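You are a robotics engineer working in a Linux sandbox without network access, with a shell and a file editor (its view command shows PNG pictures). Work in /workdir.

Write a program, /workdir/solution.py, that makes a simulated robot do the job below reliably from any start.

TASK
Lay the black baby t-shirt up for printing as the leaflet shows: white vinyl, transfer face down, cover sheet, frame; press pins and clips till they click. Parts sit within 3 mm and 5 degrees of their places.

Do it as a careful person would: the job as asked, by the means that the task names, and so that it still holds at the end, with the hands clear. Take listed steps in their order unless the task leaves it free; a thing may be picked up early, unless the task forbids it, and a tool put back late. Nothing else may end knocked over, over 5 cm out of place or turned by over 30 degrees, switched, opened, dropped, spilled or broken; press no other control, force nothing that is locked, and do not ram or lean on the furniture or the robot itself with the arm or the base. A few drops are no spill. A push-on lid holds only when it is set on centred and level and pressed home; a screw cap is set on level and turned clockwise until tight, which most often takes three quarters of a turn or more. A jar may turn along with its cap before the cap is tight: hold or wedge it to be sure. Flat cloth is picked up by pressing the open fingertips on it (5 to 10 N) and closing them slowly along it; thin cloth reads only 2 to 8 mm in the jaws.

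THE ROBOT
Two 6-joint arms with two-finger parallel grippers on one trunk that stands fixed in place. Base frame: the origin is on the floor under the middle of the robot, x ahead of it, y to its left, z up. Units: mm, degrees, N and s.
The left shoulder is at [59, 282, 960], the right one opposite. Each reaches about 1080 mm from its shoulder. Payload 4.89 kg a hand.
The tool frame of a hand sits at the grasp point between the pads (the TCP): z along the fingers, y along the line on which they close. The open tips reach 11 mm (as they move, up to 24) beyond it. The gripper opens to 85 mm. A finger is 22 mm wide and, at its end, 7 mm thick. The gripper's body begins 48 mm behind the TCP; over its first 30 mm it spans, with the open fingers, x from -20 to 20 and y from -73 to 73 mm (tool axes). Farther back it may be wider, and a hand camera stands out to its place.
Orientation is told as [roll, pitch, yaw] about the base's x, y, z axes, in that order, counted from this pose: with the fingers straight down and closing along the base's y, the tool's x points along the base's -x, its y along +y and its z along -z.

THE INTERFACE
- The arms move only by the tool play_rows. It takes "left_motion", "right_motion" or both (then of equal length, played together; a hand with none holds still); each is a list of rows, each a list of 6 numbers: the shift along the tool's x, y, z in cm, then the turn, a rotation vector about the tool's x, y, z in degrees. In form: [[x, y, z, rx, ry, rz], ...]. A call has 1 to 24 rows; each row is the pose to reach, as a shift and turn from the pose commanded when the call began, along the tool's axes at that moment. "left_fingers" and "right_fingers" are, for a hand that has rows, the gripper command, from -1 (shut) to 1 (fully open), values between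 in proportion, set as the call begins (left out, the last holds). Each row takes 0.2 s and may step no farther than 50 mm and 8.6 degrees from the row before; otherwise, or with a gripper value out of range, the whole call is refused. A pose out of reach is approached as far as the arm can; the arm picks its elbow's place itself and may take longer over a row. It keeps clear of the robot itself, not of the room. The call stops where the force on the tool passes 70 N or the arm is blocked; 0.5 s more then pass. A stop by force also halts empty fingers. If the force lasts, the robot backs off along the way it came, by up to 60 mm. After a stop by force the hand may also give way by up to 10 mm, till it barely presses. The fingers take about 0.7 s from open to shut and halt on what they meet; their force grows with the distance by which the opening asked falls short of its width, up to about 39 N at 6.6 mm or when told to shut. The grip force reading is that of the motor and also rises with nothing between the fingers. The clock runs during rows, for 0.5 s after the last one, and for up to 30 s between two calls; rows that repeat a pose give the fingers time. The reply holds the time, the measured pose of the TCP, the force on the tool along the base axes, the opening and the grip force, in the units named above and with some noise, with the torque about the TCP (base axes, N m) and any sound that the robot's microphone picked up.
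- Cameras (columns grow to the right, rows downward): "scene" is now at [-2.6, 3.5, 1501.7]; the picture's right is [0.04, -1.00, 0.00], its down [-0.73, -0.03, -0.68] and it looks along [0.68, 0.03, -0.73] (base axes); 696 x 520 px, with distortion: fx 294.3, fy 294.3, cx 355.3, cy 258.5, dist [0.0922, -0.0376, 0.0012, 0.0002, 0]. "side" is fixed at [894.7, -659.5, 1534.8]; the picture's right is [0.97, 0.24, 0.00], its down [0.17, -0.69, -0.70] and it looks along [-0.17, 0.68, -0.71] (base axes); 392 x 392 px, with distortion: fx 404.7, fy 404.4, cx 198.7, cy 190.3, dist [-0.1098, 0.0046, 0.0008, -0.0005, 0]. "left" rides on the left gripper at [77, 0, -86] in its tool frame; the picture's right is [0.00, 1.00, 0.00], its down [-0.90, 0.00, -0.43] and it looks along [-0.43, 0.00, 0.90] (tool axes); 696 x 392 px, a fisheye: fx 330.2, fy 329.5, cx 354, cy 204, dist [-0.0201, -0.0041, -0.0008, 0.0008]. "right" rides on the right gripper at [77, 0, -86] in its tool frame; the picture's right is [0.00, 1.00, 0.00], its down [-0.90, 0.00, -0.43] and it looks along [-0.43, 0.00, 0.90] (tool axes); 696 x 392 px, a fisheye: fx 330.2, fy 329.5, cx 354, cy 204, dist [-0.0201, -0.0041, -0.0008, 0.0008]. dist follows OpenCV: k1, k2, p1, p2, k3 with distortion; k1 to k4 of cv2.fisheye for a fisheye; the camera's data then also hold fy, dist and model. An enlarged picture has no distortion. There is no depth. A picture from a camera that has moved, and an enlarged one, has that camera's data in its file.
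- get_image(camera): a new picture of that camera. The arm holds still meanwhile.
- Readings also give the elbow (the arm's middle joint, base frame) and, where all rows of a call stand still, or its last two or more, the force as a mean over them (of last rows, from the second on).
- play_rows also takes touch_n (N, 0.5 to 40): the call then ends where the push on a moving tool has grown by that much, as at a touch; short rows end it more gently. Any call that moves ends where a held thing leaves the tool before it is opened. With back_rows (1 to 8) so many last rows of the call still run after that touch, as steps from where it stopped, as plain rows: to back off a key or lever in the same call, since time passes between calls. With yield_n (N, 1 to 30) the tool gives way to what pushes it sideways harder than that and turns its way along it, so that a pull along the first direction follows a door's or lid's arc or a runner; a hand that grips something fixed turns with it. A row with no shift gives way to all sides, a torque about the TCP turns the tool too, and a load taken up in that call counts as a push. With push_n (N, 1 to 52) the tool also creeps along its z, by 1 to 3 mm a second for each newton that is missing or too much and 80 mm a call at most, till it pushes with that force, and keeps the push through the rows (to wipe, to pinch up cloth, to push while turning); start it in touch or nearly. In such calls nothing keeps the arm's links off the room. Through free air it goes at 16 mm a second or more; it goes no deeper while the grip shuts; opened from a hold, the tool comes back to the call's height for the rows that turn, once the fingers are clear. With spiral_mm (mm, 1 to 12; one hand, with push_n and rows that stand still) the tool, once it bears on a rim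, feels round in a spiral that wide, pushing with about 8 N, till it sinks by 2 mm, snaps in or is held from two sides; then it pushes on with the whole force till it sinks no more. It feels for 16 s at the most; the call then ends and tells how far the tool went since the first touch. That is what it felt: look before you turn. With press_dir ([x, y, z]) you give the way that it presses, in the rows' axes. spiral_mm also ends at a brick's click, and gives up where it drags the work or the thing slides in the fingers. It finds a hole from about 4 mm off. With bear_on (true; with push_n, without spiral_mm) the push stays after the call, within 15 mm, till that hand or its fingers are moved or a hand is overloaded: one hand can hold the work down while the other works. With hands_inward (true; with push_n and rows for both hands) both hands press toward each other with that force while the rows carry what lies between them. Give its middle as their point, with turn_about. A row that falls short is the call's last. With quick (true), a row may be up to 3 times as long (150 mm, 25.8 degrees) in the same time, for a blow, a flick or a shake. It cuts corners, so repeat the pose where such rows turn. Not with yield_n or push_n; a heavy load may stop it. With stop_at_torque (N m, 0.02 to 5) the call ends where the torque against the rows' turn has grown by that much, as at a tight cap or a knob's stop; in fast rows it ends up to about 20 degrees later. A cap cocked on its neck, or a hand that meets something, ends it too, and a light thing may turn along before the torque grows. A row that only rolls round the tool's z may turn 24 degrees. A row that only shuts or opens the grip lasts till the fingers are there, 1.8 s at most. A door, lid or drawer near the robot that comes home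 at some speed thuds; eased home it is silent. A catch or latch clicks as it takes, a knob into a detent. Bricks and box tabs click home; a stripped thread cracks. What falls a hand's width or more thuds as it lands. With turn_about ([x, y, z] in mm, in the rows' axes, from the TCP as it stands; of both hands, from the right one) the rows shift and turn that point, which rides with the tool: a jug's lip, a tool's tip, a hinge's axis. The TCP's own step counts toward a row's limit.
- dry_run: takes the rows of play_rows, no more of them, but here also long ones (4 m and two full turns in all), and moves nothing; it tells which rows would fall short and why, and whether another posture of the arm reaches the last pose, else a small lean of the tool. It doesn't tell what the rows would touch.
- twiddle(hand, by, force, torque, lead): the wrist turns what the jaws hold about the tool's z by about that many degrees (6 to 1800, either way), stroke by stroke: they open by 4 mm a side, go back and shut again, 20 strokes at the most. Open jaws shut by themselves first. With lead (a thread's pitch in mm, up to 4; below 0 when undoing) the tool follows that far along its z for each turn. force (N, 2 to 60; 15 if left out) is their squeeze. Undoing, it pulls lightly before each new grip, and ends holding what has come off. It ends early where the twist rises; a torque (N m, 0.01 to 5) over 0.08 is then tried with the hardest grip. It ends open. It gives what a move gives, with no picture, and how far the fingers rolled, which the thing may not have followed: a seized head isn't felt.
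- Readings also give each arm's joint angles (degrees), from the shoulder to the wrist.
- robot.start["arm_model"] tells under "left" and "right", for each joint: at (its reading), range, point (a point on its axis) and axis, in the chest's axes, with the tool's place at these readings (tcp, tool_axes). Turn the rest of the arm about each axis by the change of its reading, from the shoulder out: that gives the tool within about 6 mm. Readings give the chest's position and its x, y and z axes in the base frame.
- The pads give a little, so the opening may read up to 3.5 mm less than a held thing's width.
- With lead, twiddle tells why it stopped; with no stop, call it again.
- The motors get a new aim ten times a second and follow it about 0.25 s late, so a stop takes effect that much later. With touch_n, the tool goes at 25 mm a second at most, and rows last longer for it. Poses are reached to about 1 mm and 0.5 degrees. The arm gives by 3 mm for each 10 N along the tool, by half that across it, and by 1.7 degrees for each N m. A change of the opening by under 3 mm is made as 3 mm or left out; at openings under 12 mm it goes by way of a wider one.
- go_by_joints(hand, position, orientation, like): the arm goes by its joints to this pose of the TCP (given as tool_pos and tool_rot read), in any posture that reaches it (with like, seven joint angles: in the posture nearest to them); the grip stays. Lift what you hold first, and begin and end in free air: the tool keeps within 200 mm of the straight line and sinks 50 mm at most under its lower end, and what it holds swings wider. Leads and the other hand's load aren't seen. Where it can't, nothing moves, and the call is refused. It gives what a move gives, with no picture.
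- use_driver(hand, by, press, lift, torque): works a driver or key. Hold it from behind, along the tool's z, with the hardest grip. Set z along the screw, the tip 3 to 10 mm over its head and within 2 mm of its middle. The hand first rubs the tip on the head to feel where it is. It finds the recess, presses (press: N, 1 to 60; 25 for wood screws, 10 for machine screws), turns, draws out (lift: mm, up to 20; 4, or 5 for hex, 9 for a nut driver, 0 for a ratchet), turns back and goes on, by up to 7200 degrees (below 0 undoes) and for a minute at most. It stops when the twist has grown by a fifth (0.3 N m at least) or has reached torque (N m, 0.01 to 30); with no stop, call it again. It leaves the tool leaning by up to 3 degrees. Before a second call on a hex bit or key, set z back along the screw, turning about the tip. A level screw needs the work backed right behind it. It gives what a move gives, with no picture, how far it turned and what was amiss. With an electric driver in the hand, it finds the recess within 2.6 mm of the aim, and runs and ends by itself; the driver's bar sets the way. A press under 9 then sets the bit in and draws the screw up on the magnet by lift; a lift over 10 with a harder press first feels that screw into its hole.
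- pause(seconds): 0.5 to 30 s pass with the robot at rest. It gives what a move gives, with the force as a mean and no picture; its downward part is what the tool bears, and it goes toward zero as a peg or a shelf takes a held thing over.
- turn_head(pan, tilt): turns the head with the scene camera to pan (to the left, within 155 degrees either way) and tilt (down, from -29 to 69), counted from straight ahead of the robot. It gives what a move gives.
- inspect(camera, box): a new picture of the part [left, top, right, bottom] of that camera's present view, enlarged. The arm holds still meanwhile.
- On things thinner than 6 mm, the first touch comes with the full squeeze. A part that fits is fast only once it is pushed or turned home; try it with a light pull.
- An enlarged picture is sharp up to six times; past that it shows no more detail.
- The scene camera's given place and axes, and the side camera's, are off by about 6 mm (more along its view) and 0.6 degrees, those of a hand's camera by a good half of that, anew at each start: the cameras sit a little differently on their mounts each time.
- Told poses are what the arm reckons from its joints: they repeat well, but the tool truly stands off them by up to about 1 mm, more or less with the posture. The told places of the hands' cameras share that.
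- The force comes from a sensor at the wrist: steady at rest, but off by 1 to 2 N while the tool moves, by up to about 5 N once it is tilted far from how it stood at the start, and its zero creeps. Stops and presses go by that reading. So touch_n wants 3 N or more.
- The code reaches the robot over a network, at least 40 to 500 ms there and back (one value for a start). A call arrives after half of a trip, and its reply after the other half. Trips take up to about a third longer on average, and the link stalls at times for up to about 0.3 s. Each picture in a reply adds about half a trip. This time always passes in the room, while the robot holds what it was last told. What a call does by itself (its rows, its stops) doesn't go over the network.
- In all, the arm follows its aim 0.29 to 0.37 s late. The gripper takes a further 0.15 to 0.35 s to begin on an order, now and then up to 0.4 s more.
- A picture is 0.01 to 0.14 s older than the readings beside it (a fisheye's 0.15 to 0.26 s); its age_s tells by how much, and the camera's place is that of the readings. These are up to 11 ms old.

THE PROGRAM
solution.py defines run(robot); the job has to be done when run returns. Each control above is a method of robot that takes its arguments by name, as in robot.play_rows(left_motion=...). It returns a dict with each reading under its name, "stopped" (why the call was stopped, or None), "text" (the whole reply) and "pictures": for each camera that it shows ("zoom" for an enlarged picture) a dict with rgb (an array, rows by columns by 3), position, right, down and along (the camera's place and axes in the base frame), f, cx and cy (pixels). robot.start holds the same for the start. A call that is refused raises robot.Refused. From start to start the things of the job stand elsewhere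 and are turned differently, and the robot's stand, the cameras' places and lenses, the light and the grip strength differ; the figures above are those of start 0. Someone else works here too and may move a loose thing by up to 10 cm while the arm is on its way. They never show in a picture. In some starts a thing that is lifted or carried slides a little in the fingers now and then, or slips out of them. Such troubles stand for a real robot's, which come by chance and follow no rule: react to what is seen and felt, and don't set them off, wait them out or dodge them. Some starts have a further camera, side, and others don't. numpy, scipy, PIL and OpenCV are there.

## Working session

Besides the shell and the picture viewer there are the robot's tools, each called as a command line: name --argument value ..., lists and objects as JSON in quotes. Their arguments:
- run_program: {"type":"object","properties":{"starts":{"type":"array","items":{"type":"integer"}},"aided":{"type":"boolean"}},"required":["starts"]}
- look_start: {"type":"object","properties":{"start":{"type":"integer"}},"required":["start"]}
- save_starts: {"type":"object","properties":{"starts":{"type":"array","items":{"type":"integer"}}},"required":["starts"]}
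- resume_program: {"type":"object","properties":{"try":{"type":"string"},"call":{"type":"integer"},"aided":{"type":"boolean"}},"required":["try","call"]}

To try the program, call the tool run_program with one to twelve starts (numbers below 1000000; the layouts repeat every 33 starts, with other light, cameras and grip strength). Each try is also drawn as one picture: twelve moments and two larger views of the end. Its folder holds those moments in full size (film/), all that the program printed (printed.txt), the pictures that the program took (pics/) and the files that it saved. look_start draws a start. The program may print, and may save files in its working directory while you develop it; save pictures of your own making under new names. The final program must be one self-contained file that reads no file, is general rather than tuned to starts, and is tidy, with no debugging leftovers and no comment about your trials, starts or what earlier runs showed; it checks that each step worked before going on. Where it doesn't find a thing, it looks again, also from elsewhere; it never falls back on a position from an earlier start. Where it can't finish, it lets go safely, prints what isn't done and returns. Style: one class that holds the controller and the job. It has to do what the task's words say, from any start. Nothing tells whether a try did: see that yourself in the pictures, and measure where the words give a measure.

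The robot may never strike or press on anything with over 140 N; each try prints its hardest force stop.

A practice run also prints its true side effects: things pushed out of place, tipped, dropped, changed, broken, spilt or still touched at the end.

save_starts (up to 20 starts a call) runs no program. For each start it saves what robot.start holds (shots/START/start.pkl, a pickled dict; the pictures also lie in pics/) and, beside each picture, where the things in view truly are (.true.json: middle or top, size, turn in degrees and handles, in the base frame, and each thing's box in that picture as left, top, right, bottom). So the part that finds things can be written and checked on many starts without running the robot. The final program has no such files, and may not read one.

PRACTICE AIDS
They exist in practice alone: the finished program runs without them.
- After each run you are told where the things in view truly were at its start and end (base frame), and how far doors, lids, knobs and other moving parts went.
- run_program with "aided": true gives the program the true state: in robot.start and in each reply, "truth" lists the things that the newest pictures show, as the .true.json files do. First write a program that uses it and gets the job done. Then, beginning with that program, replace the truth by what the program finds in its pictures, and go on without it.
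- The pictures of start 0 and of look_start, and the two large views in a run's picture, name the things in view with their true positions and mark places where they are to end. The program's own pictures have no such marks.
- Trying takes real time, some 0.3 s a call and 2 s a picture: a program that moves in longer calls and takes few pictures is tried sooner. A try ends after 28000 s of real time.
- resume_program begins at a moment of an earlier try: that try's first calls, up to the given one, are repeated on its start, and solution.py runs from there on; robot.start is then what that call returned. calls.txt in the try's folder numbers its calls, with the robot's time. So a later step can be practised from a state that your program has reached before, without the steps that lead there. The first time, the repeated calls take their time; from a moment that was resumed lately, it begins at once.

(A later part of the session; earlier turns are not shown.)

```bash
cd /workdir; cat src/60_plan.py
```

```text
    # ------------------------------------------------------------------ planning

    @classmethod
    def resting(cls, kind):
        """A thing's pose on the table, in a level frame there; a pin rests on its collar and its tip."""
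        if kind != "pin":
            return np.eye(4)
        return cls.pose((0, 0, 5.8), (0, 95.1, 0)) @ cls.pose((0, 0, -cls.PIN_LENGTH / 2))

    @classmethod
    def upright_grip(cls, floor, top, yaw, lean, aside=0.0, width=0.0):
        """The tool pose round something upright at the origin, with the fingers' lowest edge at a height."""
        height = floor + 11 * abs(np.sin(np.radians(lean)))
        along = aside - np.tan(np.radians(lean)) * max(top - height, 0) / 2
        return cls.level(0, 0, 0, yaw) @ cls.tool_pose((along, 0, height), 0, lean, opening=width)

    @classmethod
    def pin_grip(cls, station, slope, flip):
        """The tool pose across a lying pin, this far from its foot; slope > 0 leans toward its tip."""
        sine, cosine = np.sin(np.radians(slope)), np.cos(np.radians(slope))
        along = station - cls.PIN_LENGTH / 2 - 11 * cosine * np.clip(slope / 25, -1, 1)
        return cls.tool_pose((along, 0, 0.8 + 11 * abs(sine)), flip, -slope if flip else slope)

    @classmethod
    @functools.cache
    def grips(cls, kind, any_way):
        """Grips on a resting thing, without a hand: those by which it can be laid or, if asked, any."""
        found, product = [], itertools.product
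        if kind in cls.FLAT:
            floor = cls.FLAT[kind]["thick"] + 2.5
            for (x, y, turn, width, gauge, top), flip, lean in product(cls.FLAT[kind]["tabs"], (0, 180), range(-48, 49, 8)):
                tab = cls.level(x, y, 0, turn)
                found.append((abs(lean) / 4, tab @ cls.upright_grip(floor, top, flip, lean), 18.0, gauge))
                if any_way and gauge > 2:
                    found += [(6 + abs(lean) / 4 + abs(aside), tab @ cls.upright_grip(floor, top, flip + 90, lean, aside, width),
                               width + 12.0, width) for aside in (0, -6, 6)]
        elif kind == "clip":
            found = [(abs(lean) / 2 + 1.5 * abs(aside) + floor - 4,
                      cls.upright_grip(floor, cls.CLIP_HEIGHT, yaw, lean, aside), 26.0, 16.0)
                     for yaw, lean, aside, floor in product(range(0, 360, 10), range(-30, 41, 10), (0, -3, 3, -6, 6),
                                                            (4, 10) if any_way else (4,))
                     if floor + 11 * abs(np.sin(np.radians(lean))) < 14]
        elif not any_way:
            found = [(abs(station - 34) / 3, cls.pin_grip(station, slope, flip), 20.0, 8.0)
                     for station, slope, flip in product((31, 34, 37, 40), range(30, 61, 5), (0, 180))
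                     if station - 22 * np.cos(np.radians(slope)) + 6 * np.sin(np.radians(slope)) > 18]
        else:
            found = [(abs(station - 22) / 4 + abs(slope) / 5, cls.pin_grip(station, slope, flip), 22.0, 13.0)
                     for station, slope, flip in product(range(-2, 47, 4), range(-50, 51, 10), (0, 180))
                     if station > 2 or slope >= 0]
            for skew, aside, flip in product(range(-18, 19, 6), np.arange(-7.5, 8, 1.5), (90, 270)):
                if abs(aside) + cls.PIN_LENGTH / 2 * abs(np.sin(np.radians(skew))) < 8.3:
                    found.append((10 + abs(skew) / 3 + abs(aside) / 2, cls.upright_grip(0.8, 0, flip + skew, 0, aside, 47),
                                  58.0, cls.PIN_LENGTH))
        back = np.linalg.inv(cls.resting(kind))
        return [cls.Hold(cost, None, back @ grip, opening, width) for cost, grip, opening, width in found]

    def lifts(self, name, out=(0, 0, 0)):
        """The shifts of the hand as it comes down to a resting thing and as it lifts it."""
        heights = (0, 20, self.HOVER, self.HOVER + 30 * (name in self.FLAT))
        shifts = {(0, 0, height) for height in heights[:3]} | {(*out[:2], height) for height in heights}
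        return sorted(shifts, key=lambda shift: shift[2])

    def ease(self, hand, tools, opening, clutter, shifts):
        """A cost for how tight a hand finds these poses, each shifted in all these ways; infinite if too tight."""
        costs = np.full(len(tools), np.inf)
        spare = self.reach(hand, tools)
        index = np.flatnonzero(spare > 6)
        gap = np.full(len(index), 100.0)
        for shift in shifts:
            if len(index):
                gap = np.minimum(gap, self.room(hand, tools[index] + self.pose(shift) - np.eye(4), opening, clutter))
                index, gap = index[gap > 1.2], gap[gap > 1.2]
        costs[index] = 20 / gap + np.maximum(50 - spare[index], 0) / 8
        return costs

    def holds(self, grips, pose, clutter, shifts):
        """The holds that either hand can take with these grips on a thing at a pose, the best first."""
        found = []
        for hand, opening in itertools.product(self.HANDS, {grip.opening for grip in grips}):
            group = [grip for grip in grips if grip.opening == opening]
            costs = self.ease(hand, pose @ np.array([grip.grip for grip in group]), opening, clutter, shifts)
            found += [grip._replace(cost=grip.cost + cost, hand=hand) for grip, cost in zip(group, costs) if cost < np.inf]
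        return sorted(found, key=lambda hold: hold.cost)

    def varied(self, holds, count):
        """The best few of the holds for each hand, none much like another."""
        chosen = {hand: [] for hand in self.HANDS}
        for hold in holds:
            others = chosen[hold.hand]
            if len(others) < count and all(np.abs(hold.grip - other.grip)[:3, :3].max() > 0.2 for other in others):
                others.append(hold)
        return sum(chosen.values(), [])

    def best_holds(self, holds, poses, clutter, shifts):
        """For each of a thing's poses, the least cost of one of the holds there, and which it is."""
        costs = np.array([hold.cost + self.ease(hold.hand, poses @ hold.grip, hold.opening, clutter, shifts)
                          for hold in holds])
        return costs.min(0), costs.argmin(0)

    def reach_costs(self, holds, poses):
        """The same by the arms' reach alone."""
        spare = np.array([self.reach(hold.hand, poses @ hold.grip) for hold in holds])
        costs = np.where(spare > 6, np.maximum(60 - spare, 0) / 6, np.inf) + [[hold.cost] for hold in holds]
        return costs.min(0)

    def places(self, name):
        """The poses in which a part may end."""
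        kind, platen = self.kind(name), self.things["platen"]
        if kind in self.FLAT:
            turns = (0, 180) if kind == "frame" else (0,)
            return np.array([platen @ self.level(0, 0, self.FLAT[kind]["seat"], turn) for turn in turns])
        spots, height = (self.PIN_HOLES, -self.PIN_STUB) if kind == "pin" else (self.POSTS, self.CLIP_SEAT)
        taken = [self.things[other][:2, 3] for other in self.laid if self.kind(other) == kind]
        return np.array([platen @ self.level(x, y, height, turn) for x, y in spots for turn in range(0, 360, 15)
                         if all(np.linalg.norm(self.apply(platen, (x, y, 0))[:2] - other) > 20 for other in taken)])

    def lay_with(self, name, hold, clutter):
        """The hold with the cost of laying the part by it added, and the place that is easiest."""
        goals = self.places(name)
        tools = goals @ hold.grip
        costs = self.ease(hold.hand, tools, hold.opening, clutter, self.lifts(name))
        costs += np.degrees(np.arccos(np.clip(-tools[:, 2, 2], -1, 1))) / 20
        return hold._replace(cost=hold.cost + costs.min()), goals[costs.argmin()]

    def way_out(self, name, pose, clutter):
        """The level shift that draws a resting thing clear of the platen's overhang, or None."""
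        balls = self.carried(pose[None], self.filling(name, 5.0))[0]
        platen = self.solids(self.things["platen"], [(*self.PLATEN, -200, 200)])
        if self.gaps(balls, platen).min() > 3 or balls[:, 2].max() > self.things["platen"][2, 3] + 12:
            return np.zeros(3)
        others = np.vstack([self.furniture, clutter[np.linalg.norm(clutter[:, 9:11] - platen[0, 9:11], axis=1) > 1]])
        least = min(self.gaps(balls + (0, 0, 2.5, 0), others).min() - 0.5, 1.5)
        ways = [np.array([np.cos(angle), np.sin(angle), 0, 0]) for angle in np.radians(np.arange(0, 360, 15))]
        for distance in range(2, 70, 2):
            ways = [way for way in ways if self.gaps(balls + distance * way + (0, 0, 2.5, 0), others).min() > least]
            gaps = [self.gaps(balls + distance * way, platen).min() for way in ways]
            if ways and max(gaps) > 4:
                return distance * ways[np.argmax(gaps)][:3]
        return None

    def plan_lay(self, name, pose, clutter):
        """The best move straight to the part's place, or None."""
        out = self.way_out(name, pose, clutter)
        if out is None:
            return None
        holds = self.holds(self.grips(self.kind(name), False), pose, clutter, self.lifts(name, out))
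        options = [self.lay_with(name, hold, clutter) for hold in (self.varied(holds, 6) if "clip" in name else holds[:40])]
        hold, goal = min(options, key=lambda option: option[0].cost, default=(None, None))
        return self.Move("lay", hold, goal, out) if hold and hold.cost < np.inf else None

    def free_space(self, name, clutter, keep_clear=None):
        """A function that tells how far a resting thing, at each of many poses, is from all else on the table."""
        step, half = 3.0, np.array(self.TABLE_HALF)
        grid = np.dstack(np.meshgrid(*[np.arange(-h, h + step, step) for h in half], [0.4], indexing="ij"))
        points = self.apply(self.table, grid)
        free = self.gaps(np.dstack([points, np.zeros(points.shape[:2])]), np.vstack([self.furniture, clutter]))
        free = np.minimum(free, (half - np.abs(grid[..., :2])).min(2))
        if keep_clear is not None:
            free = np.minimum(free, cKDTree(keep_clear[:, :2]).query(points[..., :2])[0] - 15)
        balls = self.filling(name, 12.0)
        balls = balls[np.unique(self.apply(self.resting(self.kind(name)), balls[:, :3])[:, :2].round(), axis=0,
                                return_index=True)[1]]

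        def clearance(poses):
            at = self.carried(np.linalg.inv(self.table) @ poses, balls)
            cells = np.clip(np.round((at[..., :2] + half) / step).astype(int), 0, np.subtract(free.shape, 1))
            return (free[cells[..., 0], cells[..., 1]] - at[..., 3]).min(1)
        return clearance

    def plan_shift(self, name, pose, clutter, keep_clear=None):
        """A move to a free spot on the table from which the part can be laid, or None."""
        kind, out = self.kind(name), self.way_out(name, pose, clutter)
        holds = [] if out is None else self.holds(self.grips(kind, True), pose, clutter, self.lifts(name, out))
        if not holds:
            return None
        holds = self.varied(holds, 8)
        onward = self.varied([grip._replace(hand=hand) for grip in sorted(self.grips(kind, False), key=lambda grip: grip.cost)
                              for hand in self.HANDS], 4 if kind == "clip" else 30)
        if keep_clear is None:
            onward = [self.lay_with(name, hold, clutter)[0] for hold in onward]
            onward = [hold for hold in onward if hold.cost < np.inf]
        if not onward:
            return None
        clearance = self.free_space(name, clutter, keep_clear)
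        step, least = (12, 7) if kind in self.FLAT else (25, 16)
        places = np.array(list(itertools.product(*[np.arange(50 - h, h - 49, step) for h in self.TABLE_HALF])))
        spots, costs = [], []
        for yaw in range(0, 360, 15):
            poses = np.tile(self.level(0, 0, 0, yaw), (len(places), 1, 1))
            poses[:, :2, 3] = places
            poses = self.table @ poses @ self.resting(kind)
            free = clearance(poses)
            spots.append(poses[free > least])
            costs.append(20 * least / np.minimum(free[free > least], 3.5 * least))
        spots = np.concatenate(spots)
        if not len(spots):
            return None
        costs = np.concatenate(costs) + np.linalg.norm(spots[:, :3, 3] - pose[:3, 3], axis=1) / 60
        guess = costs + self.reach_costs(holds, spots) + self.reach_costs(onward, spots)
        order = np.argsort(guess)[:min(np.isfinite(guess).sum(), 1500)]
        options = []
        for first in range(0, len(order), 60):
            index = order[first:first + 60]
            there, which = self.best_holds(holds, spots[index], clutter, self.lifts(name))
            index, which, there = index[there < np.inf], which[there < np.inf], there[there < np.inf]
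            if len(index):
                totals = costs[index] + there + self.best_holds(onward, spots[index], clutter, self.lifts(name))[0]
                options += [option for option in zip(totals, which, index) if option[0] < np.inf]
            if len(options) > 10:
                break
        if not options:
            return None
        _, which, index = min(options)
        return self.Move("shift", holds[which], spots[index], out)

    @classmethod
    @functools.cache
    def presses(cls, kind):
        """Ways to set the fingertips on top of a resting thing, for dragging it."""
        if kind == "pin":
            back = np.linalg.inv(cls.resting(kind))
            return [cls.Hold(abs(aside), None, back @ cls.level(-10, 0, 0, yaw) @ cls.tool_pose((aside, 0, 13), 0), 0.0, 0.0)
                    for yaw in range(0, 360, 10) for aside in (0, -3.5, 3.5, -7, 7)]
        x0, x1, y0, y1, _, top = cls.CLOTH if kind == "shirt" else (*cls.FLAT[kind]["plates"][0], 0, cls.FLAT[kind]["thick"])
        found = []
        for x, y, yaw, lean, opening in itertools.product(
                np.linspace(x0 + 14, x1 - 14, 5), np.linspace(y0 + 14, y1 - 14, 5), range(0, 360, 15),
                range(-48, 49, 12), (0.0, 44.0)):
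            grip = cls.level(x, y, 0, yaw) @ cls.upright_grip(top, 0, 0, lean, width=opening)
            tips = cls.apply(cls.level(x, y, 0, yaw), [(0, -opening / 2, 0), (0, opening / 2, 0)])[:, :2]
            if np.all((tips > (x0 + 12, y0 + 12)) & (tips < (x1 - 12, y1 - 12))):
                off_centre = np.hypot(x - (x0 + x1) / 2, y - (y0 + y1) / 2)
                found.append(cls.Hold(abs(lean) / 8 + off_centre / 8 + 5 * (opening == 0), None, grip, opening, 0.0))
        return found

    def plan_drag(self, name, pose, clutter):
        """A straight drag under the fingertips to where the thing can be gripped, or None."""
        kind = self.kind(name)
        if kind not in ("pad", "shirt", "pin"):
            return None
        clearance = self.free_space(name, clutter)
        start = clearance(pose[None])[0]
        if kind == "pin":
            heading = np.arctan2(pose[1, 2], pose[0, 2])
            headings, lengths = heading + np.radians([0, 180]), np.arange(5.0, 130, 5)
        else:
            headings, lengths = np.radians(np.arange(0, 360, 5)), np.arange(10.0, 300, 10)
        shifts = []
        for heading in headings:
            way = np.outer(lengths, (np.cos(heading), np.sin(heading), 0))
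            free = clearance(np.array([self.shifted(pose, shift) for shift in way]))
            fine = np.cumprod(free >= np.minimum(start - 2.5 + lengths / 30, 8)).astype(bool)
            shifts += [(length / 25 + 40 / np.clip(free[:i + 1], 2, 20).mean(), shift)
                       for i, (length, shift) in enumerate(zip(lengths[fine], way[fine]))]
        if not shifts:
            return None
        goals = np.array([self.shifted(pose, shift) for _, shift in shifts])
        grips = [grip._replace(hand=hand) for grip in sorted(self.grips(kind, True), key=lambda grip: grip.cost)
                 for hand in self.HANDS]
        grips = self.varied(grips, 40)
        costs = np.array([cost for cost, _ in shifts])
        guess = costs + self.reach_costs(grips, goals)
        order = np.argsort(guess)[:min(np.isfinite(guess).sum(), 200)]
        if not len(order):
            return None
        totals = costs[order] + self.best_holds(grips, goals[order], clutter, self.lifts(name))[0]
        tabs = self.shape(name, pose)[-1:] if kind in self.FLAT else np.zeros((0, 16))
        presses = self.presses(kind)
        presses = [press for press, spare in zip(presses, np.max(
            [self.reach(hand, pose @ np.array([press.grip for press in presses])) for hand in self.HANDS], 0)) if spare > 6]
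        presses = sorted(presses, key=lambda press: press.cost)[:1500]
        presses = self.holds(presses, pose, np.vstack([clutter, tabs]), self.lifts(name)[:3]) if presses else []
        for index in order[np.argsort(totals)[:min(np.isfinite(totals).sum(), 10)]]:
            shift = shifts[index][1] * min(1.0, self.DRAG_STEP / np.linalg.norm(shifts[index][1]))
            way = [shift / 2, shift, shift + (0, 0, self.HOVER)]
            for press in presses[:60]:
                if self.ease(press.hand, (pose @ press.grip)[None], press.opening, clutter, way)[0] < np.inf:
                    return self.Move("drag", press, self.shifted(pose, shift), shifts[index][1])
        return None

    def swept(self, name, pose, move):
        """Balls that fill the room that a move takes up near the table."""
        poses = [self.shifted(pose, share * move.out) for share in np.linspace(0, 1, 12)] + [move.goal]
        tools = np.array([pose, poses[-2], move.goal]) @ move.hold.grip
        balls = np.vstack([self.carried(np.array(poses), self.filling(name)).reshape(-1, 4),
                           self.carried(tools, self.gripper(move.hold.opening)).reshape(-1, 4)])
        return balls[balls[:, 2] - balls[:, 3] < self.table[2, 3] + 30]

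    def next_move(self, name):
        """What to move next, and how, to get a part laid: the part itself or a pin or clip in its way."""
        pose = self.things[name]
        small = [other for other in self.things
                 if self.kind(other) in self.ROUND and other != name and other not in self.laid]
        for planners in ((self.plan_lay, self.plan_shift), (self.plan_drag,)):
            for planner in planners:
                move = planner(name, pose, self.clutter(name))
                if move:
                    return name, move
            for planner in planners if small else ():
                move = planner(name, pose, self.clutter(name, *small))
                if move:
                    swept = self.swept(name, pose, move)
                    gaps = {other: self.gaps(swept, self.shape(other, self.things[other])).min() for other in small}
                    for other in sorted((other for other in small if gaps[other] < 18), key=gaps.get):
                        aside = (self.plan_shift(other, self.things[other], self.clutter(other), swept)
                                 or self.plan_drag(other, self.things[other], self.clutter(other)))
                        if aside:
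                            return other, aside
        return name, None
```

```bash
cd /workdir; cat src/70_skills.py; cat t5.py t6.py; ls runs | tail -20
```

```text
    # ------------------------------------------------------------------ measuring a part

    def corners(self, name, pose, margin):
        """Points round a thing, for a picture to take in."""
        signs = np.array(list(itertools.product((-1, 1), repeat=3)))
        return np.vstack([(signs * (row[12:15] + [margin, margin, 0])) @ row[:9].reshape(3, 3).T + row[9:12]
                          for row in self.shape(name, pose)])

    def restock(self):
        """Looks the table over, from other places if need be, till every loose part is found."""
        views = []
        for _ in range(3):
            views = self.survey(views) + views
            missing = self.take_stock(views)
            self.say("stock", missing, {n: self.middle(n, p)[:2].round().tolist() for n, p in self.things.items() if n not in self.laid})
            if not missing:
                return
        raise RuntimeError("not found: " + ", ".join(missing))

    def locate(self, name):
        """Measures a loose part from close by."""
        kind, views = self.kind(name), []
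        for _ in range(3):
            near = self.middle(name, self.things[name])
            span = 115 if kind in self.FLAT else 40
            views.append(self.look(self.patch(self.level(*near), (-span, span, -span, span)),
                                   distance=260.0 if kind in self.FLAT else 220.0, unlike=views))
            if kind in self.FLAT:
                pose = self.spot_flat(name, views[-1:], near)
            else:
                found = self.spot_small(kind, views[-1], (name,), near, span)
                pose = max(found, key=lambda item: item[0])[1] if found else None
            if pose is None:
                self.say("not where it was", name)
                self.restock()
                continue
            self.things[name] = pose
            if kind != "pin" or self.collar_seen(views[-1], pose) > 0.35:
                return
        raise self.Setback(f"the {name} could not be measured")

    def borne_out(self, view, name, pose, screens):
        """The share of a flat part's edges that a picture bears out, along its less certain axis."""
        own, pixels, normals, strength = self.trace(view, name, pose, 1.5, screens)
        at, depth = self.project(view, self.apply(pose, own))
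        agree = (np.abs(np.sum((at - pixels) * normals, axis=1)) * depth / view["f"] < 0.7) & (strength > 0.3)
        moved = [np.abs(np.sum((self.project(view, self.apply(pose, own + axis))[0] - at) * normals, axis=1))
                 for axis in np.eye(3)[:2]]
        return min(agree[group].sum() / max(group.sum(), 10) for group in (moved[0] > moved[1], moved[0] <= moved[1]))

    def remeasure(self, name, hand):
        """Measures a resting part with the hand that is over it."""
        kind, pose, screens = self.kind(name), self.things[name], self.screens(name)
        view = self.picture(hand, self.corners(name, pose, 8))
        doubt = {"pin": [0.1, 1.5, 2, 2, 0.1, 0.02], "clip": [3, 3, 0.3, 0.02, 0.02, 0.02]}
        pose, share = self.fit([view], name, pose, doubt.get(kind, [3, 3, 0.7, 0.05, 0.05, 1.5]), (3.5, 2, 1.2, 1), screens)
        self.say("remeasure", name, round(share, 2), self.twist(np.linalg.inv(self.things[name]) @ pose))
        if kind in self.FLAT:
            share = self.borne_out(view, name, pose, screens)
            self.say("   borne", round(share, 2))
        if share < 0.25:
            raise self.Setback(f"the {name} is not where it was")
        self.things[name] = pose

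    def check_hold(self, view=None):
        """Measures how the held part sits in the fingers."""
        name, hand = self.held["name"], self.held["hand"]
        pose = self.tool(hand) @ self.held["pose"]
        view = view or self.picture(hand, self.corners(name, pose, 8))
        self.spy()
        if name not in self.FLAT:
            return
        pose, share = self.fit([view], name, pose, [2, 0.2, 2, 3, 3, 1], (7, 4, 2, 1.2, 1))
        self.say("hold", round(share, 2), self.twist(np.linalg.inv(self.tool(hand) @ self.held["pose"]) @ pose))
        if share < 0.3:
            raise self.Setback(f"the {name} is not in the fingers as it should be")
        self.held["pose"] = np.linalg.inv(self.tool(hand)) @ pose

    def sight_platen(self, hand, view, screens):
        """The platen's pose as one picture shows it."""
        pose, share = self.fit([view], "platen", self.platen[hand], [1, 1, 0.5, 0.02, 0.02, 0.3], (2.5, 1.5, 1), screens)
        self.say("platen", round(share, 2), self.twist(np.linalg.inv(self.platen[hand]) @ pose))
        return pose if share > 0.4 else self.platen[hand]

    # ------------------------------------------------------------------ taking and carrying

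    def come_over(self, name, hold):
        """Brings a hand down to just over its hold on a resting thing; returns that hold's pose."""
        self.travel(hold.hand, self.raised(self.things[name] @ hold.grip, self.HOVER), hold.opening)
        self.remeasure(name, hold.hand)
        tool = self.things[name] @ hold.grip
        self.line(hold.hand, self.raised(tool, 26))
        self.settle(hold.hand, self.raised(tool, 26))
        return tool

    def pick(self, name, move):
        """Grips a resting part and lifts it."""
        hold, hand, kind = move.hold, move.hold.hand, self.kind(name)
        tool = self.come_over(name, hold)
        pose = self.things[name]
        slack = (self.tip_reach(hold.opening) - self.tip_reach(hold.width)) * tool[2, 2]
        touched = self.feel(hand, self.raised(tool, -3.5 - slack if kind == "pin" else 0.0))
        self.say("down", touched is not None, self.tool(hand)[:3, 3] - tool[:3, 3], self.force(hand))
        if touched and self.tool(hand)[2, 3] > tool[2, 3] + 2.5:
            raise self.Setback(f"the fingers met something over the {name}")
        if kind == "pin":
            pose = self.raised(pose, self.tool(hand)[2, 3] - tool[2, 3] + 0.8 + slack)
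            if slack > 1:
                self.rows(hand, [self.raised(self.tool(hand), slack + 0.5)] * 2)
        self.set_fingers(hand, hold.width - 4 if hold.width > 20 else 0.0)
        self.say("width", self.state[hand + "_width"], self.state[hand + "_grip_force"], self.force(hand))
        held = np.linalg.inv(self.tool(hand)) @ pose
        held[1, 3] = np.linalg.inv(hold.grip)[1, 3]
        self.held = dict(name=name, hand=hand, pose=held, hold=hold)
        del self.things[name]
        if not self.gripping():
            raise self.Setback(f"the fingers missed the {name}")
        start = self.tool(hand)
        if np.any(move.out):
            self.line(hand, self.raised(start, 3), step=2.0)
            self.line(hand, self.shifted(start, move.out + (0, 0, 3)), step=3.0)
        start = self.shifted(start, move.out)
        self.line(hand, self.raised(start, 14), step=4.0)
        self.line(hand, self.raised(start, self.lifts(name)[-1][2]))
        self.say("lifted", self.opening(hand), self.force(hand), self.state[hand + "_wrist_torque"])
        self.check_hold()

    def gripping(self):
        """Whether the fingers' opening fits the hold."""
        width = self.held["hold"].width
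        return max(0.35 * width, width - 7) < self.opening(self.held["hand"]) < width + 3

    def carry_pose(self, pose):
        """The tool pose that puts the held part at a pose."""
        return pose @ np.linalg.inv(self.held["pose"])

    def let_go(self):
        """Opens the fingers and lifts the hand off."""
        held, self.held = self.held, None
        hand = held["hand"]
        self.things[held["name"]] = self.tool(hand) @ held["pose"]
        self.set_fingers(hand, held["hold"].opening)
        self.line(hand, self.raised(self.tool(hand), self.HOVER))

    def set_down(self, goal):
        """Puts the held thing on the table."""
        name, hand = self.held["name"], self.held["hand"]
        self.travel(hand, self.raised(self.carry_pose(goal), self.lifts(name)[-1][2]))
        self.check_hold()
        tool = self.carry_pose(goal)
        self.line(hand, self.raised(tool, 24))
        self.feel(hand, self.raised(tool, -4))
        self.say("set down", self.tool(hand)[:3, 3] - tool[:3, 3])
        self.let_go()
        self.things[name] = goal

    def drag(self, name, move):
        """Presses the fingertips on a thing and draws it along the table."""
        hand, shift = move.hold.hand, move.goal[:3, 3] - self.things[name][:3, 3]
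        tool = self.come_over(name, move.hold)
        zero = self.force(hand)[2]
        if not self.feel(hand, self.raised(tool, -5)) or self.tool(hand)[2, 3] > tool[2, 3] + 3:
            raise self.Setback(f"the fingertips did not land on the {name}")
        for _ in range(6):
            missing = 10 - (self.force(hand)[2] - zero)
            if missing < 2:
                break
            self.rows(hand, [self.raised(self.tool(hand), -0.3 * missing)] * 2)
        self.say("drag", self.tool(hand)[2, 3] - tool[2, 3], self.force(hand))
        self.line(hand, self.shifted(self.tool(hand), shift), step=4.0)
        self.say("dragged", self.force(hand))
        self.things[name] = self.shifted(self.things[name], shift)
        self.line(hand, self.raised(self.tool(hand), self.HOVER))

    # ------------------------------------------------------------------ laying and pressing home

    def lay_flat(self, goal):
        """Lowers the held flat part to its place on the platen."""
        name, hand = self.held["name"], self.held["hand"]
        place = np.linalg.inv(self.things["platen"]) @ goal
        entry = 8.0 if name == "pad" else self.PIN_TOP + 4 - place[2, 3]
        platen = self.platen[hand]
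        self.travel(hand, self.carry_pose(self.raised(platen @ place, 58 - place[2, 3])))
        for height in (entry + 8, entry):
            pose = self.tool(hand) @ self.held["pose"]
            view = self.picture(hand, np.vstack([self.corners(name, pose, 5), self.corners("platen", platen, 0)]))
            self.check_hold(view)
            platen = self.sight_platen(hand, view, np.vstack([self.clutter("platen"), self.shape(name, pose)]))
            self.line(hand, self.carry_pose(self.raised(platen @ place, height)), step=6.0)
        self.settle(hand, self.carry_pose(self.raised(platen @ place, entry)), 0.4)
        touched = self.feel(hand, self.carry_pose(self.raised(platen @ place, -6)), 4.0, 1.2)
        self.say("laid", touched is not None, self.twist(np.linalg.inv(platen) @ self.tool(hand) @ self.held["pose"]))
        self.let_go()
        view = self.picture(hand, self.corners(name, self.things[name], 8))
        pose, share = self.fit([view], name, self.things[name], [2, 2, 3, 2, 2, 1], (4, 2, 1.2, 1))
        self.say("rests", round(share, 2), self.twist(np.linalg.inv(platen) @ pose))
        self.spy(name)
        self.things[name] = goal

    def press(self, hand, floor, rim):
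        """Presses down ever harder till a click is heard, or till it bears hard above the rim's height."""
        zero, self.heard = self.force(hand)[2], ""
        self.feel(hand, self.raised(self.tool(hand), floor - self.tool(hand)[2, 3]), 4.0, 1.0)
        log = []
        for _ in range(24):
            push = self.force(hand)[2] - zero
            log.append(f"{push:.0f}@{self.tool(hand)[2, 3] - floor - 2:.1f}")
            if self.clicked() or push > 50 or (push > 20 and self.tool(hand)[2, 3] > rim):
                break
            self.rows(hand, [self.raised(self.tool(hand), -depth) for depth in (1.0, 2.0, 2.0)])
        self.say("   push", *log)
        return self.clicked()

    def clicked(self):
        return re.search(r"heard:.*(snap|click)", self.heard) is not None

    def push_home(self, goal):
        """Sets the held pin into its hole or the held clip onto its post and presses till it clicks."""
        name, hand = self.held["name"], self.held["hand"]
        entry = self.PIN_STUB if self.kind(name) == "pin" else self.POST_TOP - self.CLIP_SEAT
        place = self.platen[hand] @ np.linalg.inv(self.things["platen"]) @ goal
        self.travel(hand, self.raised(self.carry_pose(place), self.HOVER + 10))
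        self.check_hold()
        tool = self.carry_pose(place)
        for aside in self.SEARCH:
            over = self.shifted(tool, (*aside, entry + 3))
            self.line(hand, over)
            self.settle(hand, over, 0.4)
            self.picture(hand, self.corners(name, self.raised(place, entry), 14))
            self.spy()
            clicked = self.press(hand, tool[2, 3] - 2, tool[2, 3] + entry - 2.5)
            if clicked or self.tool(hand)[2, 3] < tool[2, 3] + entry - 2.5:
                break
            self.line(hand, over)
        self.say("pushed", clicked, self.twist(np.linalg.inv(place) @ self.tool(hand) @ self.held["pose"]), self.opening(hand))
        self.ease_off(hand)
        self.let_go()
        self.things[name] = goal
        self.picture(hand, self.corners(name, place, 14))
        self.spy(name)
        if not clicked:
            raise RuntimeError(f"the {name} did not click")

    def ease_off(self, hand, left=3.0):
        """Takes back a downward push."""
        for _ in range(6):
            push = self.force(hand)[2] - left
            if push < 1:
                return
            self.rows(hand, [self.raised(self.tool(hand), 0.3 * push)] * 2)

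    # ------------------------------------------------------------------ the job

    def choose(self, kind):
        """Of the loose parts of a kind, the one that is easiest to lay."""
        names = [name for name in self.PARTS if self.kind(name) == kind and name not in self.laid]
        if len(names) == 1:
            return names[0]
        moves = {name: self.plan_lay(name, self.things[name], self.clutter(name)) for name in names}
        return min(names, key=lambda name: moves[name].hold.cost if moves[name] else np.inf)

    def advance(self, kind):
        """Makes one move toward laying a part of a kind."""
        name = self.choose(kind)
        self.locate(name)
        thing, move = self.next_move(name)
        if thing != name:
            self.locate(thing)
            thing, move = self.next_move(name)
        if move is None:
            raise self.Setback(f"no way was found to take the {name}")
        self.say("MOVE", thing, move.how, move.hold.hand, "lean", np.degrees(np.arcsin((self.things[thing] @ move.hold.grip)[2, 0])).round(), "w", move.hold.width, "out", move.out, "from", self.show(self.things[thing]), "goal", self.show(move.goal))
        if move.how == "drag":
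            self.drag(thing, move)
            return
        self.pick(thing, move)
        if move.how == "shift":
            self.set_down(move.goal)
            return
        (self.lay_flat if kind in self.FLAT else self.push_home)(move.goal)
        self.laid.append(name)

    def clear_hands(self):
        """Lets go of whatever is held and lifts both hands clear of the table."""
        if self.held:
            self.let_go()
        for hand in self.HANDS:
            low = self.table[2, 3] + 95 - self.tool(hand)[2, 3]
            if low > 0:
                self.line(hand, self.raised(self.tool(hand), low))

    def lay_up(self):
        """Lays all parts in their order."""
        setbacks = 0
        for _ in range(80):
            waiting = [name for name in self.PARTS if name not in self.laid]
            if not waiting:
                return
            self.checkpoint(f"{waiting[0]}")
            try:
                self.advance(self.kind(waiting[0]))
            except self.Setback as setback:
                self.say("SETBACK", setback)
                setbacks += 1
                if setbacks > 4:
                    raise RuntimeError(str(setback)) from None
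                self.clear_hands()
                self.restock()
from t4 import *
def world(s):
    J=job(s); tr=truth(s); b=[t for t in tr if t['name']=='pin block']
    c=np.array(b[0]['centre'])-[600,265,727] if b else None
    J.set_platen(J.level(732+c[0],50+c[1],742,-90)); n={'pin':0,'clip':0}
    rng=np.random.default_rng(s)
    for t in tr:
        if t['name'] not in NM: continue
        k,o=NM[t['name']]
        if k in n:
            n[k]+=1; J.things[f'{k} {n[k]}']=J.level(*t['centre'][:2],720) if k=='clip' else J.lying_pin(t['centre'],t['yaw'])
        else: J.things[k]=J.level(*t['centre'][:2],720,t['yaw'])@J.level(0,-o,0)
    return J
if __name__=='__main__':
  for s in range(20):
    J=world(s); out=[]; t=time.time()
    for name in J.PARTS:
        if name not in J.things: out.append(name+'?'); continue
        G=J.places(name); r=J.plan(name,J.things[name],G)
        if r is None: out.append(name.upper()+':NONE'); J.things[name]=G[0]
        else:
            h,T,g=r; sl=np.degrees(np.arcsin(T[2,0])); out.append(f"{name[:3]}:{h[0]}{sl:.0f}"); J.things[name]=g
        J.laid.append(name)
    print(s,' '.join(out),f'{time.time()-t:.0f}s',flush=True)
from lay import *
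def simulate(J,ims=None,label=''):
    out=[]; ok=True
    for name in J.PARTS:
        for step in range(10):
            t=time.time(); n,m=J.next_move(name); t=time.time()-t
            if m is None: out.append(f'{name.upper()}:NONE'); ok=False
            if m is None or (m.how!='lay'):
                if ims is not None: ims.append(plan_img(J,extra=[(n,m.goal)] if m else [],label=f'{label} {n} '+(f'{m.how} {m.hold.hand} w{m.hold.width:.0f} c{m.hold.cost:.0f}' if m else 'NONE')))
            if m is None: J.things[name]=J.places(name)[0]; break
            T=J.things[n]@m.hold.grip; sl=np.degrees(np.arcsin(T[2,0]))
            if m.how!='lay' or m.hold.cost>18 or np.any(m.out) or t>5: out.append(f"{n}:{m.how}:{m.hold.hand[0]}{sl:.0f}/w{m.hold.width:.0f}/c{m.hold.cost:.0f}"+(f"/out{np.linalg.norm(m.out):.0f}" if np.any(m.out) else '')+(f'({t:.0f}s)' if t>5 else ''))
            J.things[n]=m.goal
            if m.how=='lay': break
        else: out.append(name+':LOOP'); ok=False; J.things[name]=J.places(name)[0]
        J.laid.append(name)
    return ok,out
if __name__=='__main__':
    ims=[]
    for s in map(int,sys.argv[1:]):
        t=time.time(); ok,out=simulate(world(s),ims,str(s)); print(s,'OK' if ok else 'FAIL',' '.join(out),f'{time.time()-t:.0f}s',flush=True)
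    if ims: mont(ims[:25],5,out=f'v/p{sys.argv[1]}.png')
012_start18
013_start18
014_start18
015_start18
016_start18
017_start18
018_start18
019_start18
020_start18
021_start18
022_start18
023_start33
023_start34
023_start35
023_start36
023_start37
023_start38
023_start39
023_start40
024_start38
```

View /workdir/start0/pics/000_scene.png

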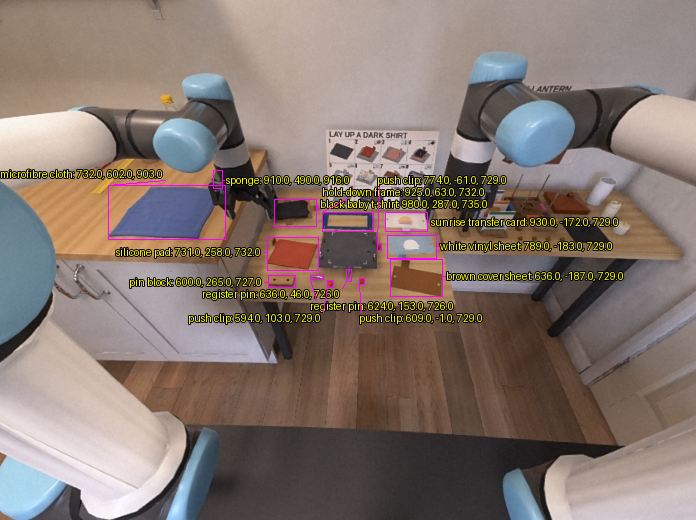

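```bash
cd /workdir; ls; ls runs/023_start34 runs/024_start38; cat runs/023_start34/printed.txt | head -80; cat lay.py t4.py mm.py d4.py
```

```text
__pycache__
base0.py
build.sh
cal0.py
cal1.py
ck.py
col.py
core.py
d0.pkl
d1.py
d2.py
d3.py
d4.py
devlib.py
dims.py
geo.py
lay.py
le0.pkl
mm.py
mont.py
off.py
pics
runs
shots
solution.py
src
start0
t1.py
t2.py
t3.py
t4.py
t5.py
t6.py
t7.py
truths.py
v
runs/023_start34:
calls.txt
film
film.png
log.pkl
pics
printed.txt
solution.py

runs/024_start38:
calls.txt
film
film.png
pics
printed.txt
solution.py
z_0.png
z_1.png
z_2.png
z_3.png
z_4.png
z_5.png
z_6.png
z_7.png
[74 t=173] stock [] {'platen': [732.0, -100.0], 'pad': [725.0, 148.0], 'shirt': [1018.0, 143.0], 'vinyl': [798.0, -326.0], 'transfer': [940.0, -322.0], 'cover': [658.0, -321.0], 'frame': [912.0, -111.0], 'clip 1': [588.0, -12.0], 'clip 2': [591.0, 216.0], 'clip 3': [559.0, -331.0], 'clip 4': [602.0, -171.0], 'pin 1': [856.0, 73.0], 'pin 2': [650.0, -60.0], 'block': [599.0, 115.0]}
[74 t=173] == c0 0
[78 t=189] MOVE pad lay right lean 16.0 w 3.0 out [0. 0. 0.] from [707. 149. 720. -92.   0.] goal [ 732. -100.  742.  -90.    0.]
[83 t=206] remeasure pad 0.91 [ 0.13 -0.26  0.48 -0.   -0.   -0.04]
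[83 t=206]    borne 0.88
[87 t=216] down False [ 0.19 -0.51 -0.24] [ 0.8 -0.1 -0.3]
[88 t=217] width 3.1 39.5 [ 1.2 -0.2 -0.1]
[90 t=221] lifted 3.1 [ 1.2  0.5 -1.7] [-0.11, 0.11, 0.0]
[91 t=221]       true-model pad [ 0.6  0.1 -4.1] tilt 3 0 yaw -92.0 -92
[91 t=221] hold 0.5 [ 2.26  0.   -2.27 -1.16  1.04  0.56]
[93 t=225]       true-model pad [ 0.   2.6 -2.1] tilt 4 0 yaw -91.0 -90
[93 t=225] hold 0.38 [ 0.28 -0.    0.13  0.65  0.6   0.02]
[93 t=225] platen 0.94 [-0.23  0.01 -0.02 -0.    0.    0.04]
[95 t=228]       true-model pad [ 0.3  2.6 -2.1] tilt 5 0 yaw -91.0 -90
[95 t=228] hold 0.58 [-0.02  0.02 -2.49  4.42 -0.09 -0.36]
[95 t=228] platen 0.89 [-0.33 -0.15 -0.06  0.   -0.   -0.06]
[98 t=234] laid True [ 0.7  -0.25  5.25  0.22 -0.2   0.22]
[101 t=238] rests 0.19 [ 1.06 -0.58  6.4  -0.88  1.    0.33]
[101 t=238]       true-model pad [10.1 -1.7 -2.3] tilt 1 0 yaw -94.0 -90
[101 t=238] == c1 1
[106 t=256] MOVE pin 1 lay right lean 40.0 w 8.0 out [0. 0. 0.] from [877.  60. 728. 146.  95.] goal [ 732. -173.  731.   90.    0.]
[111 t=276] remeasure pin 1 0.38 [ 0.    0.02  0.51 -0.48  0.    0.  ]
[113 t=284] down True [ 0.32 -0.14 -1.27] [ 1.8 -1.7  0.7]
[114 t=285] width 8.0 43.3 [ 1.7 -1.4  0.1]
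[116 t=289] lifted 8.0 [ 1.5 -1.7 -0.5] [0.14, 0.15, 0.12]
[117 t=289]       true-model pin 1 [ 0.7 -0.1  0.4] tilt 95 95 yaw 161.0 146
[120 t=299]       true-model pin 1 [0.4 0.  0.1] tilt 1 0 yaw -96.0 90
[123 t=303]       true-model pin 1 [ 0.4 -0.2 -0.3] tilt 1 0 yaw -96.0 90
[131 t=316]    >> heard: snap 85.0 8.0
[131 t=316]    push 0@9.1 2@9.1 7@8.6 9@6.5 12@6.1 16@5.2 18@4.2 15@0.6
[131 t=316] pushed True [-0.47 -0.55  0.88 -0.12 -0.6  -0.21] 8.0
[137 t=324]       true-model pin 1 [-0.1  0.1  1.6] tilt 1 0 yaw -96.0 90
[137 t=324] == c2 2
[139 t=328] MOVE pin 2 drag left lean -0.0 w 0.0 out [-23.72 -76.4    0.  ] from [ 657.  -38.  728. -107.   95.] goal [ 634. -115.  728. -107.   95.]
[144 t=345] remeasure pin 2 0.65 [-0.    0.29 -0.19 -0.13 -0.    0.  ]
[150 t=358] drag -1.393531489821612 [-1.7  1.9 13. ]
[151 t=362] dragged [0.1 0.2 0.2]
[152 t=364] == c3 2
[154 t=366] not where it was pin 2
[169 t=404] stock [] {'platen': [732.0, -100.0], 'shirt': [1017.0, 143.0], 'vinyl': [798.0, -326.0], 'transfer': [940.0, -322.0], 'cover': [658.0, -321.0], 'frame': [912.0, -111.0], 'clip 1': [588.0, -12.0], 'clip 2': [591.0, 216.0], 'clip 3': [601.0, -171.0], 'clip 4': [559.0, -331.0], 'pin 2': [650.0, -66.0], 'block': [600.0, 116.0]}
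[171 t=412] MOVE pin 2 drag left lean 0.0 w 0.0 out [-24.77 -76.07   0.  ] from [ 658.  -44.  728. -108.   95.] goal [ 633. -120.  728. -108.   95.]
[176 t=428] remeasure pin 2 0.7 [-0.    0.22 -0.51 -0.12 -0.    0.  ]
[182 t=441] drag -1.3864508147496508 [-1.4  1.8  8.9]
[183 t=445] dragged [ 0.1  0.1 -0.4]
[184 t=447] == c4 2
[186 t=449] not where it was pin 2
[201 t=487] stock [] {'platen': [732.0, -100.0], 'shirt': [1017.0, 143.0], 'vinyl': [798.0, -326.0], 'transfer': [940.0, -322.0], 'cover': [658.0, -321.0], 'frame': [912.0, -111.0], 'clip 1': [591.0, 216.0], 'clip 2': [588.0, -12.0], 'clip 3': [559.0, -330.0], 'clip 4': [602.0, -170.0], 'pin 2': [650.0, -69.0], 'block': [600.0, 115.0]}
[203 t=495] MOVE pin 2 drag left lean -0.0 w 0.0 out [-23.6  -76.44   0.  ] from [ 657.  -47.  728. -107.   95.] goal [ 634. -123.  728. -107.   95.]
[208 t=512] remeasure pin 2 0.66 [-0.    0.15 -0.34 -0.01 -0.    0.  ]
[213 t=523] drag -1.0076163474337818 [ 1.2  0.7 11.8]
[214 t=526] dragged [ 0.1  0.4 -0.1]
[215 t=528] == c5 2
[217 t=531] not where it was pin 2
[232 t=568] stock [] {'platen': [732.0, -100.0], 'shirt': [1018.0, 142.0], 'vinyl': [798.0, -326.0], 'transfer': [940.0, -322.0], 'cover': [658.0, -321.0], 'frame': [912.0, -111.0], 'clip 1': [588.0, -12.0], 'clip 2': [591.0, 216.0], 'clip 3': [559.0, -330.0], 'clip 4': [602.0, -171.0], 'pin 2': [651.0, -74.0], 'block': [599.0, 115.0]}
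[234 t=576] MOVE pin 2 drag left lean 0.0 w 0.0 out [-21.34 -77.1    0.  ] from [ 658.  -51.  728. -106.   95.] goal [ 636. -128.  728. -106.   95.]
[239 t=593] remeasure pin 2 0.56 [ 0.   -0.45 -0.15  0.12 -0.   -0.  ]
[247 t=609] drag -1.2081867005945242 [ 0.9  0.9 10.4]
[248 t=612] dragged [ 0.2  0.5 -0.2]
[249 t=615] == c6 2
[251 t=617] not where it was pin 2
[266 t=654] stock [] {'platen': [732.0, -100.0], 'shirt': [1018.0, 143.0], 'vinyl': [798.0, -326.0], 'transfer': [940.0, -322.0], 'cover': [658.0, -321.0], 'frame': [912.0, -111.0], 'clip 1': [588.0, -12.0], 'clip 2': [559.0, -330.0], 'clip 3': [591.0, 216.0], 'clip 4': [602.0, -170.0], 'pin 2': [653.0, -77.0], 'block': [600.0, 115.0]}
[268 t=662] MOVE pin 2 drag left lean 0.0 w 0.0 out [-20.29 -77.38   0.  ] from [ 659.  -54.  728. -105.   95.] goal [ 639. -131.  728. -105.   95.]
[273 t=678] remeasure pin 2 0.71 [-0.    0.47 -0.62  0.09  0.    0.  ]
[279 t=691] drag -1.0619678111157782 [-2.6  1.9  8.5]
[280 t=695] dragged [0.1 0.3 0.1]
[281 t=697] == c7 2
[283 t=699] not where it was pin 2
[298 t=737] stock [] {'platen': [732.0, -100.0], 'shirt': [1018.0, 143.0], 'vinyl': [798.0, -326.0], 'transfer': [940.0, -322.0], 'cover': [658.0, -321.0], 'frame': [912.0, -111.0], 'clip 1': [588.0, -12.0], 'clip 2': [591.0, 216.0], 'clip 3': [602.0, -170.0], 'clip 4': [559.0, -330.0], 'pin 2': [652.0, -83.0], 'block': [599.0, 115.0]}
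[300 t=746] MOVE pin 2 drag left lean 0.0 w 0.0 out [ -31.12 -121.07    0.  ] from [ 658.  -60.  728. -104.   95.] goal [ 636. -147.  728. -104.   95.]
[305 t=764] remeasure pin 2 0.64 [-0.    0.36 -0.62  0.09  0.    0.  ]
[311 t=777] drag -1.0324057377544023 [-0.9  1.4 10.2]
[312 t=781] dragged [ 0.3  0.  -0.2]
[313 t=783] == c8 2
[315 t=785] not where it was pin 2
[330 t=824] stock [] {'platen': [732.0, -100.0], 'shirt': [1017.0, 143.0], 'vinyl': [798.0, -326.0], 'transfer': [940.0, -322.0], 'cover': [658.0, -321.0], 'frame': [912.0, -111.0], 'clip 1': [591.0, 216.0], 'clip 2': [588.0, -12.0], 'clip 3': [559.0, -330.0], 'clip 4': [601.0, -170.0], 'pin 2': [652.0, -86.0], 'block': [600.0, 115.0]}
[332 t=831] MOVE pin 2 drag left lean 0.0 w 0.0 out [ -30.43 -121.24    0.  ] from [ 658.  -64.  728. -104.   95.] goal [ 636. -151.  728. -104.   95.]
[337 t=848] remeasure pin 2 0.61 [-0.    0.46 -0.5  -0.07  0.    0.  ]
[345 t=863] drag -1.3399805225531054 [-0.8  1.1 12. ]
[346 t=867] dragged [-0.1 -0.1  0.2]
[347 t=869] == c9 2
from t5 import *
COL={'pad':(200,60,40),'shirt':(30,30,30),'vinyl':(130,170,220),'transfer':(240,240,240),'cover':(140,90,50),'frame':(20,60,200),'pin':(120,120,120),'clip':(255,0,0),'block':(200,150,60),'platen':(90,90,100)}
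def plan_img(J,k=0.5,extra=(),label=''):
    W,H=int(760*k),int(640*k); im=np.full((H,W,3),(225,200,160),np.uint8); c=J.table[:3,3]
    def px(p): return np.int32(np.c_[W/2-(p[:,1]-c[1])*k, H/2-(p[:,0]-c[0])*k]*16)
    def solid(r,col,fill=True):
        cs=(np.array(list(itertools.product((-1,1),repeat=3)))*r[12:15])@r[:9].reshape(3,3).T+r[9:12]
        h=cv2.convexHull(px(cs))
        if fill: cv2.fillConvexPoly(im,h,col,cv2.LINE_AA,4)
        else: cv2.polylines(im,[h],True,col,1,cv2.LINE_AA,4)
    for r in J.furniture: solid(r,(170,170,170))
    for n,p in J.things.items():
        for i,r in enumerate(J.shape(n,p)):
            kind=J.kind(n); tab=kind in J.FLAT and r[14]>8
            solid(r,(0,200,0) if tab else COL[kind])
    for n,p in extra:
        for r in J.shape(n,p): solid(r,(255,0,255),False)
    cv2.putText(im,label,(4,16),0,.55,(0,0,0),1,cv2.LINE_AA)
    return im
if __name__=='__main__':
    ims=[]
    for s in range(20):
        J=world(s); ims.append(plan_img(J,label=f'{s}: {J.table[0,3]-108:.0f},{J.table[1,3]:.0f}'))
    mont(ims,5)
from off import *
import sys,time
NM={'silicone pad':('pad',24.5),'black baby t-shirt':('shirt',28.5),'white vinyl sheet':('vinyl',-10),'sunrise transfer card':('transfer',-10),'brown cover sheet':('cover',-10),'hold-down frame':('frame',0),'pin block':('block',0),'register pin':('pin',0),'push clip':('clip',0)}
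def compare(J,tr):
    out=[]
    for t in tr:
        if t['name'] not in NM: continue
        k,o=NM[t['name']]; c=np.array(t['centre'])
        cand=[(n,p) for n,p in J.things.items() if J.kind(n)==k]
        if not cand: out.append(f'{k}:MISSING'); continue
        f=lambda n,p:(J.middle(n,p) if k in J.ROUND else J.apply(p,(0,o,0)))
        n,p=min(cand,key=lambda x:np.linalg.norm(f(*x)[:2]-c[:2])); e=np.linalg.norm(f(n,p)[:2]-c[:2])
        m=180 if k in('frame','block') else 360
        out.append(f'{k}:{e:.1f}'+('' if k in J.ROUND else f"/{(J.yaw_of(p)-t['yaw']+m/2)%m-m/2:.0f}"))
    return ' '.join(out)
if __name__=='__main__':
  for r in sys.argv[2:]:
    J,V=load(r); S=[v for v in V if 'survey' in v['tag']][:6]; t=time.time(); J.laid=[]
    miss=J.take_stock(S); print(r,miss,round(time.time()-t,1),compare(J,truth(int(r.split('start')[1])%33)))
    if sys.argv[1]=='v':
        for n,sc in J.dbg: print('    ',n,np.array(sc).round(2).tolist())
import sys,numpy as np,cv2
from PIL import Image
def mont(ims,cols,out='v/m.png',scale=1):
    ims=[np.array(Image.open(i).convert('RGB')) if isinstance(i,str) else i for i in ims]
    ims=[np.dstack([i]*3) if i.ndim==2 else i for i in ims]
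    if scale!=1: ims=[cv2.resize(i,None,fx=scale,fy=scale,interpolation=cv2.INTER_AREA if scale<1 else cv2.INTER_CUBIC) for i in ims]
    H=max(i.shape[0] for i in ims);W=max(i.shape[1] for i in ims)
    rows=(len(ims)+cols-1)//cols
    M=np.zeros((rows*H,cols*W,3),np.uint8)
    for k,i in enumerate(ims): M[k//cols*H:k//cols*H+i.shape[0],k%cols*W:k%cols*W+i.shape[1]]=i
    Image.fromarray(M).save(out)
if __name__=='__main__':
    mont(sys.argv[3:],int(sys.argv[1]),scale=float(sys.argv[2]))
def run(robot):
    J=Dev(robot); J.restore(CK); hand='right'
    from PIL import Image
    def shot(tag):
        r=robot.inspect(camera='left',box=[230,100,470,340])['pictures']['zoom']; Image.fromarray(r['rgb']).save(f'z_{tag}.png')
    t0=J.tool(hand); c=J.apply(J.things['platen'],(0,-40,10))
    # left camera low, from the left side
    best=None
    for yaw in range(0,360,15):
        for lean in (-30,-40,-20,40,50,60):
            pose=J.tool_pose((0,0,0),yaw,lean); cam=pose@J.LENS
            pose=J.shifted(pose,c-270*cam[:3,2]-cam[:3,3]); cam=pose@J.LENS
            if cam[1,2]<-0.6 and cam[0,2]>-0.2 and J.room('left',[pose],85.,J.clutter())[0]>15:
                if best is None or cam[2,2]>best[0]: best=(cam[2,2],pose,yaw,lean)
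    print(best[0],best[2:],best[1][:3,3])
    path=J.route('left',J.tool('left'),best[1],85.); J.follow('left',path,85.)
    for i,h in enumerate((30,10,0,-4,-8,-11,-14)):
        J.line(hand,J.raised(t0,h),step=3.); shot(i); print(h,J.force(hand),J.state['right_wrist_torque'])
    J.set_fingers(hand,18.); shot(7)
```

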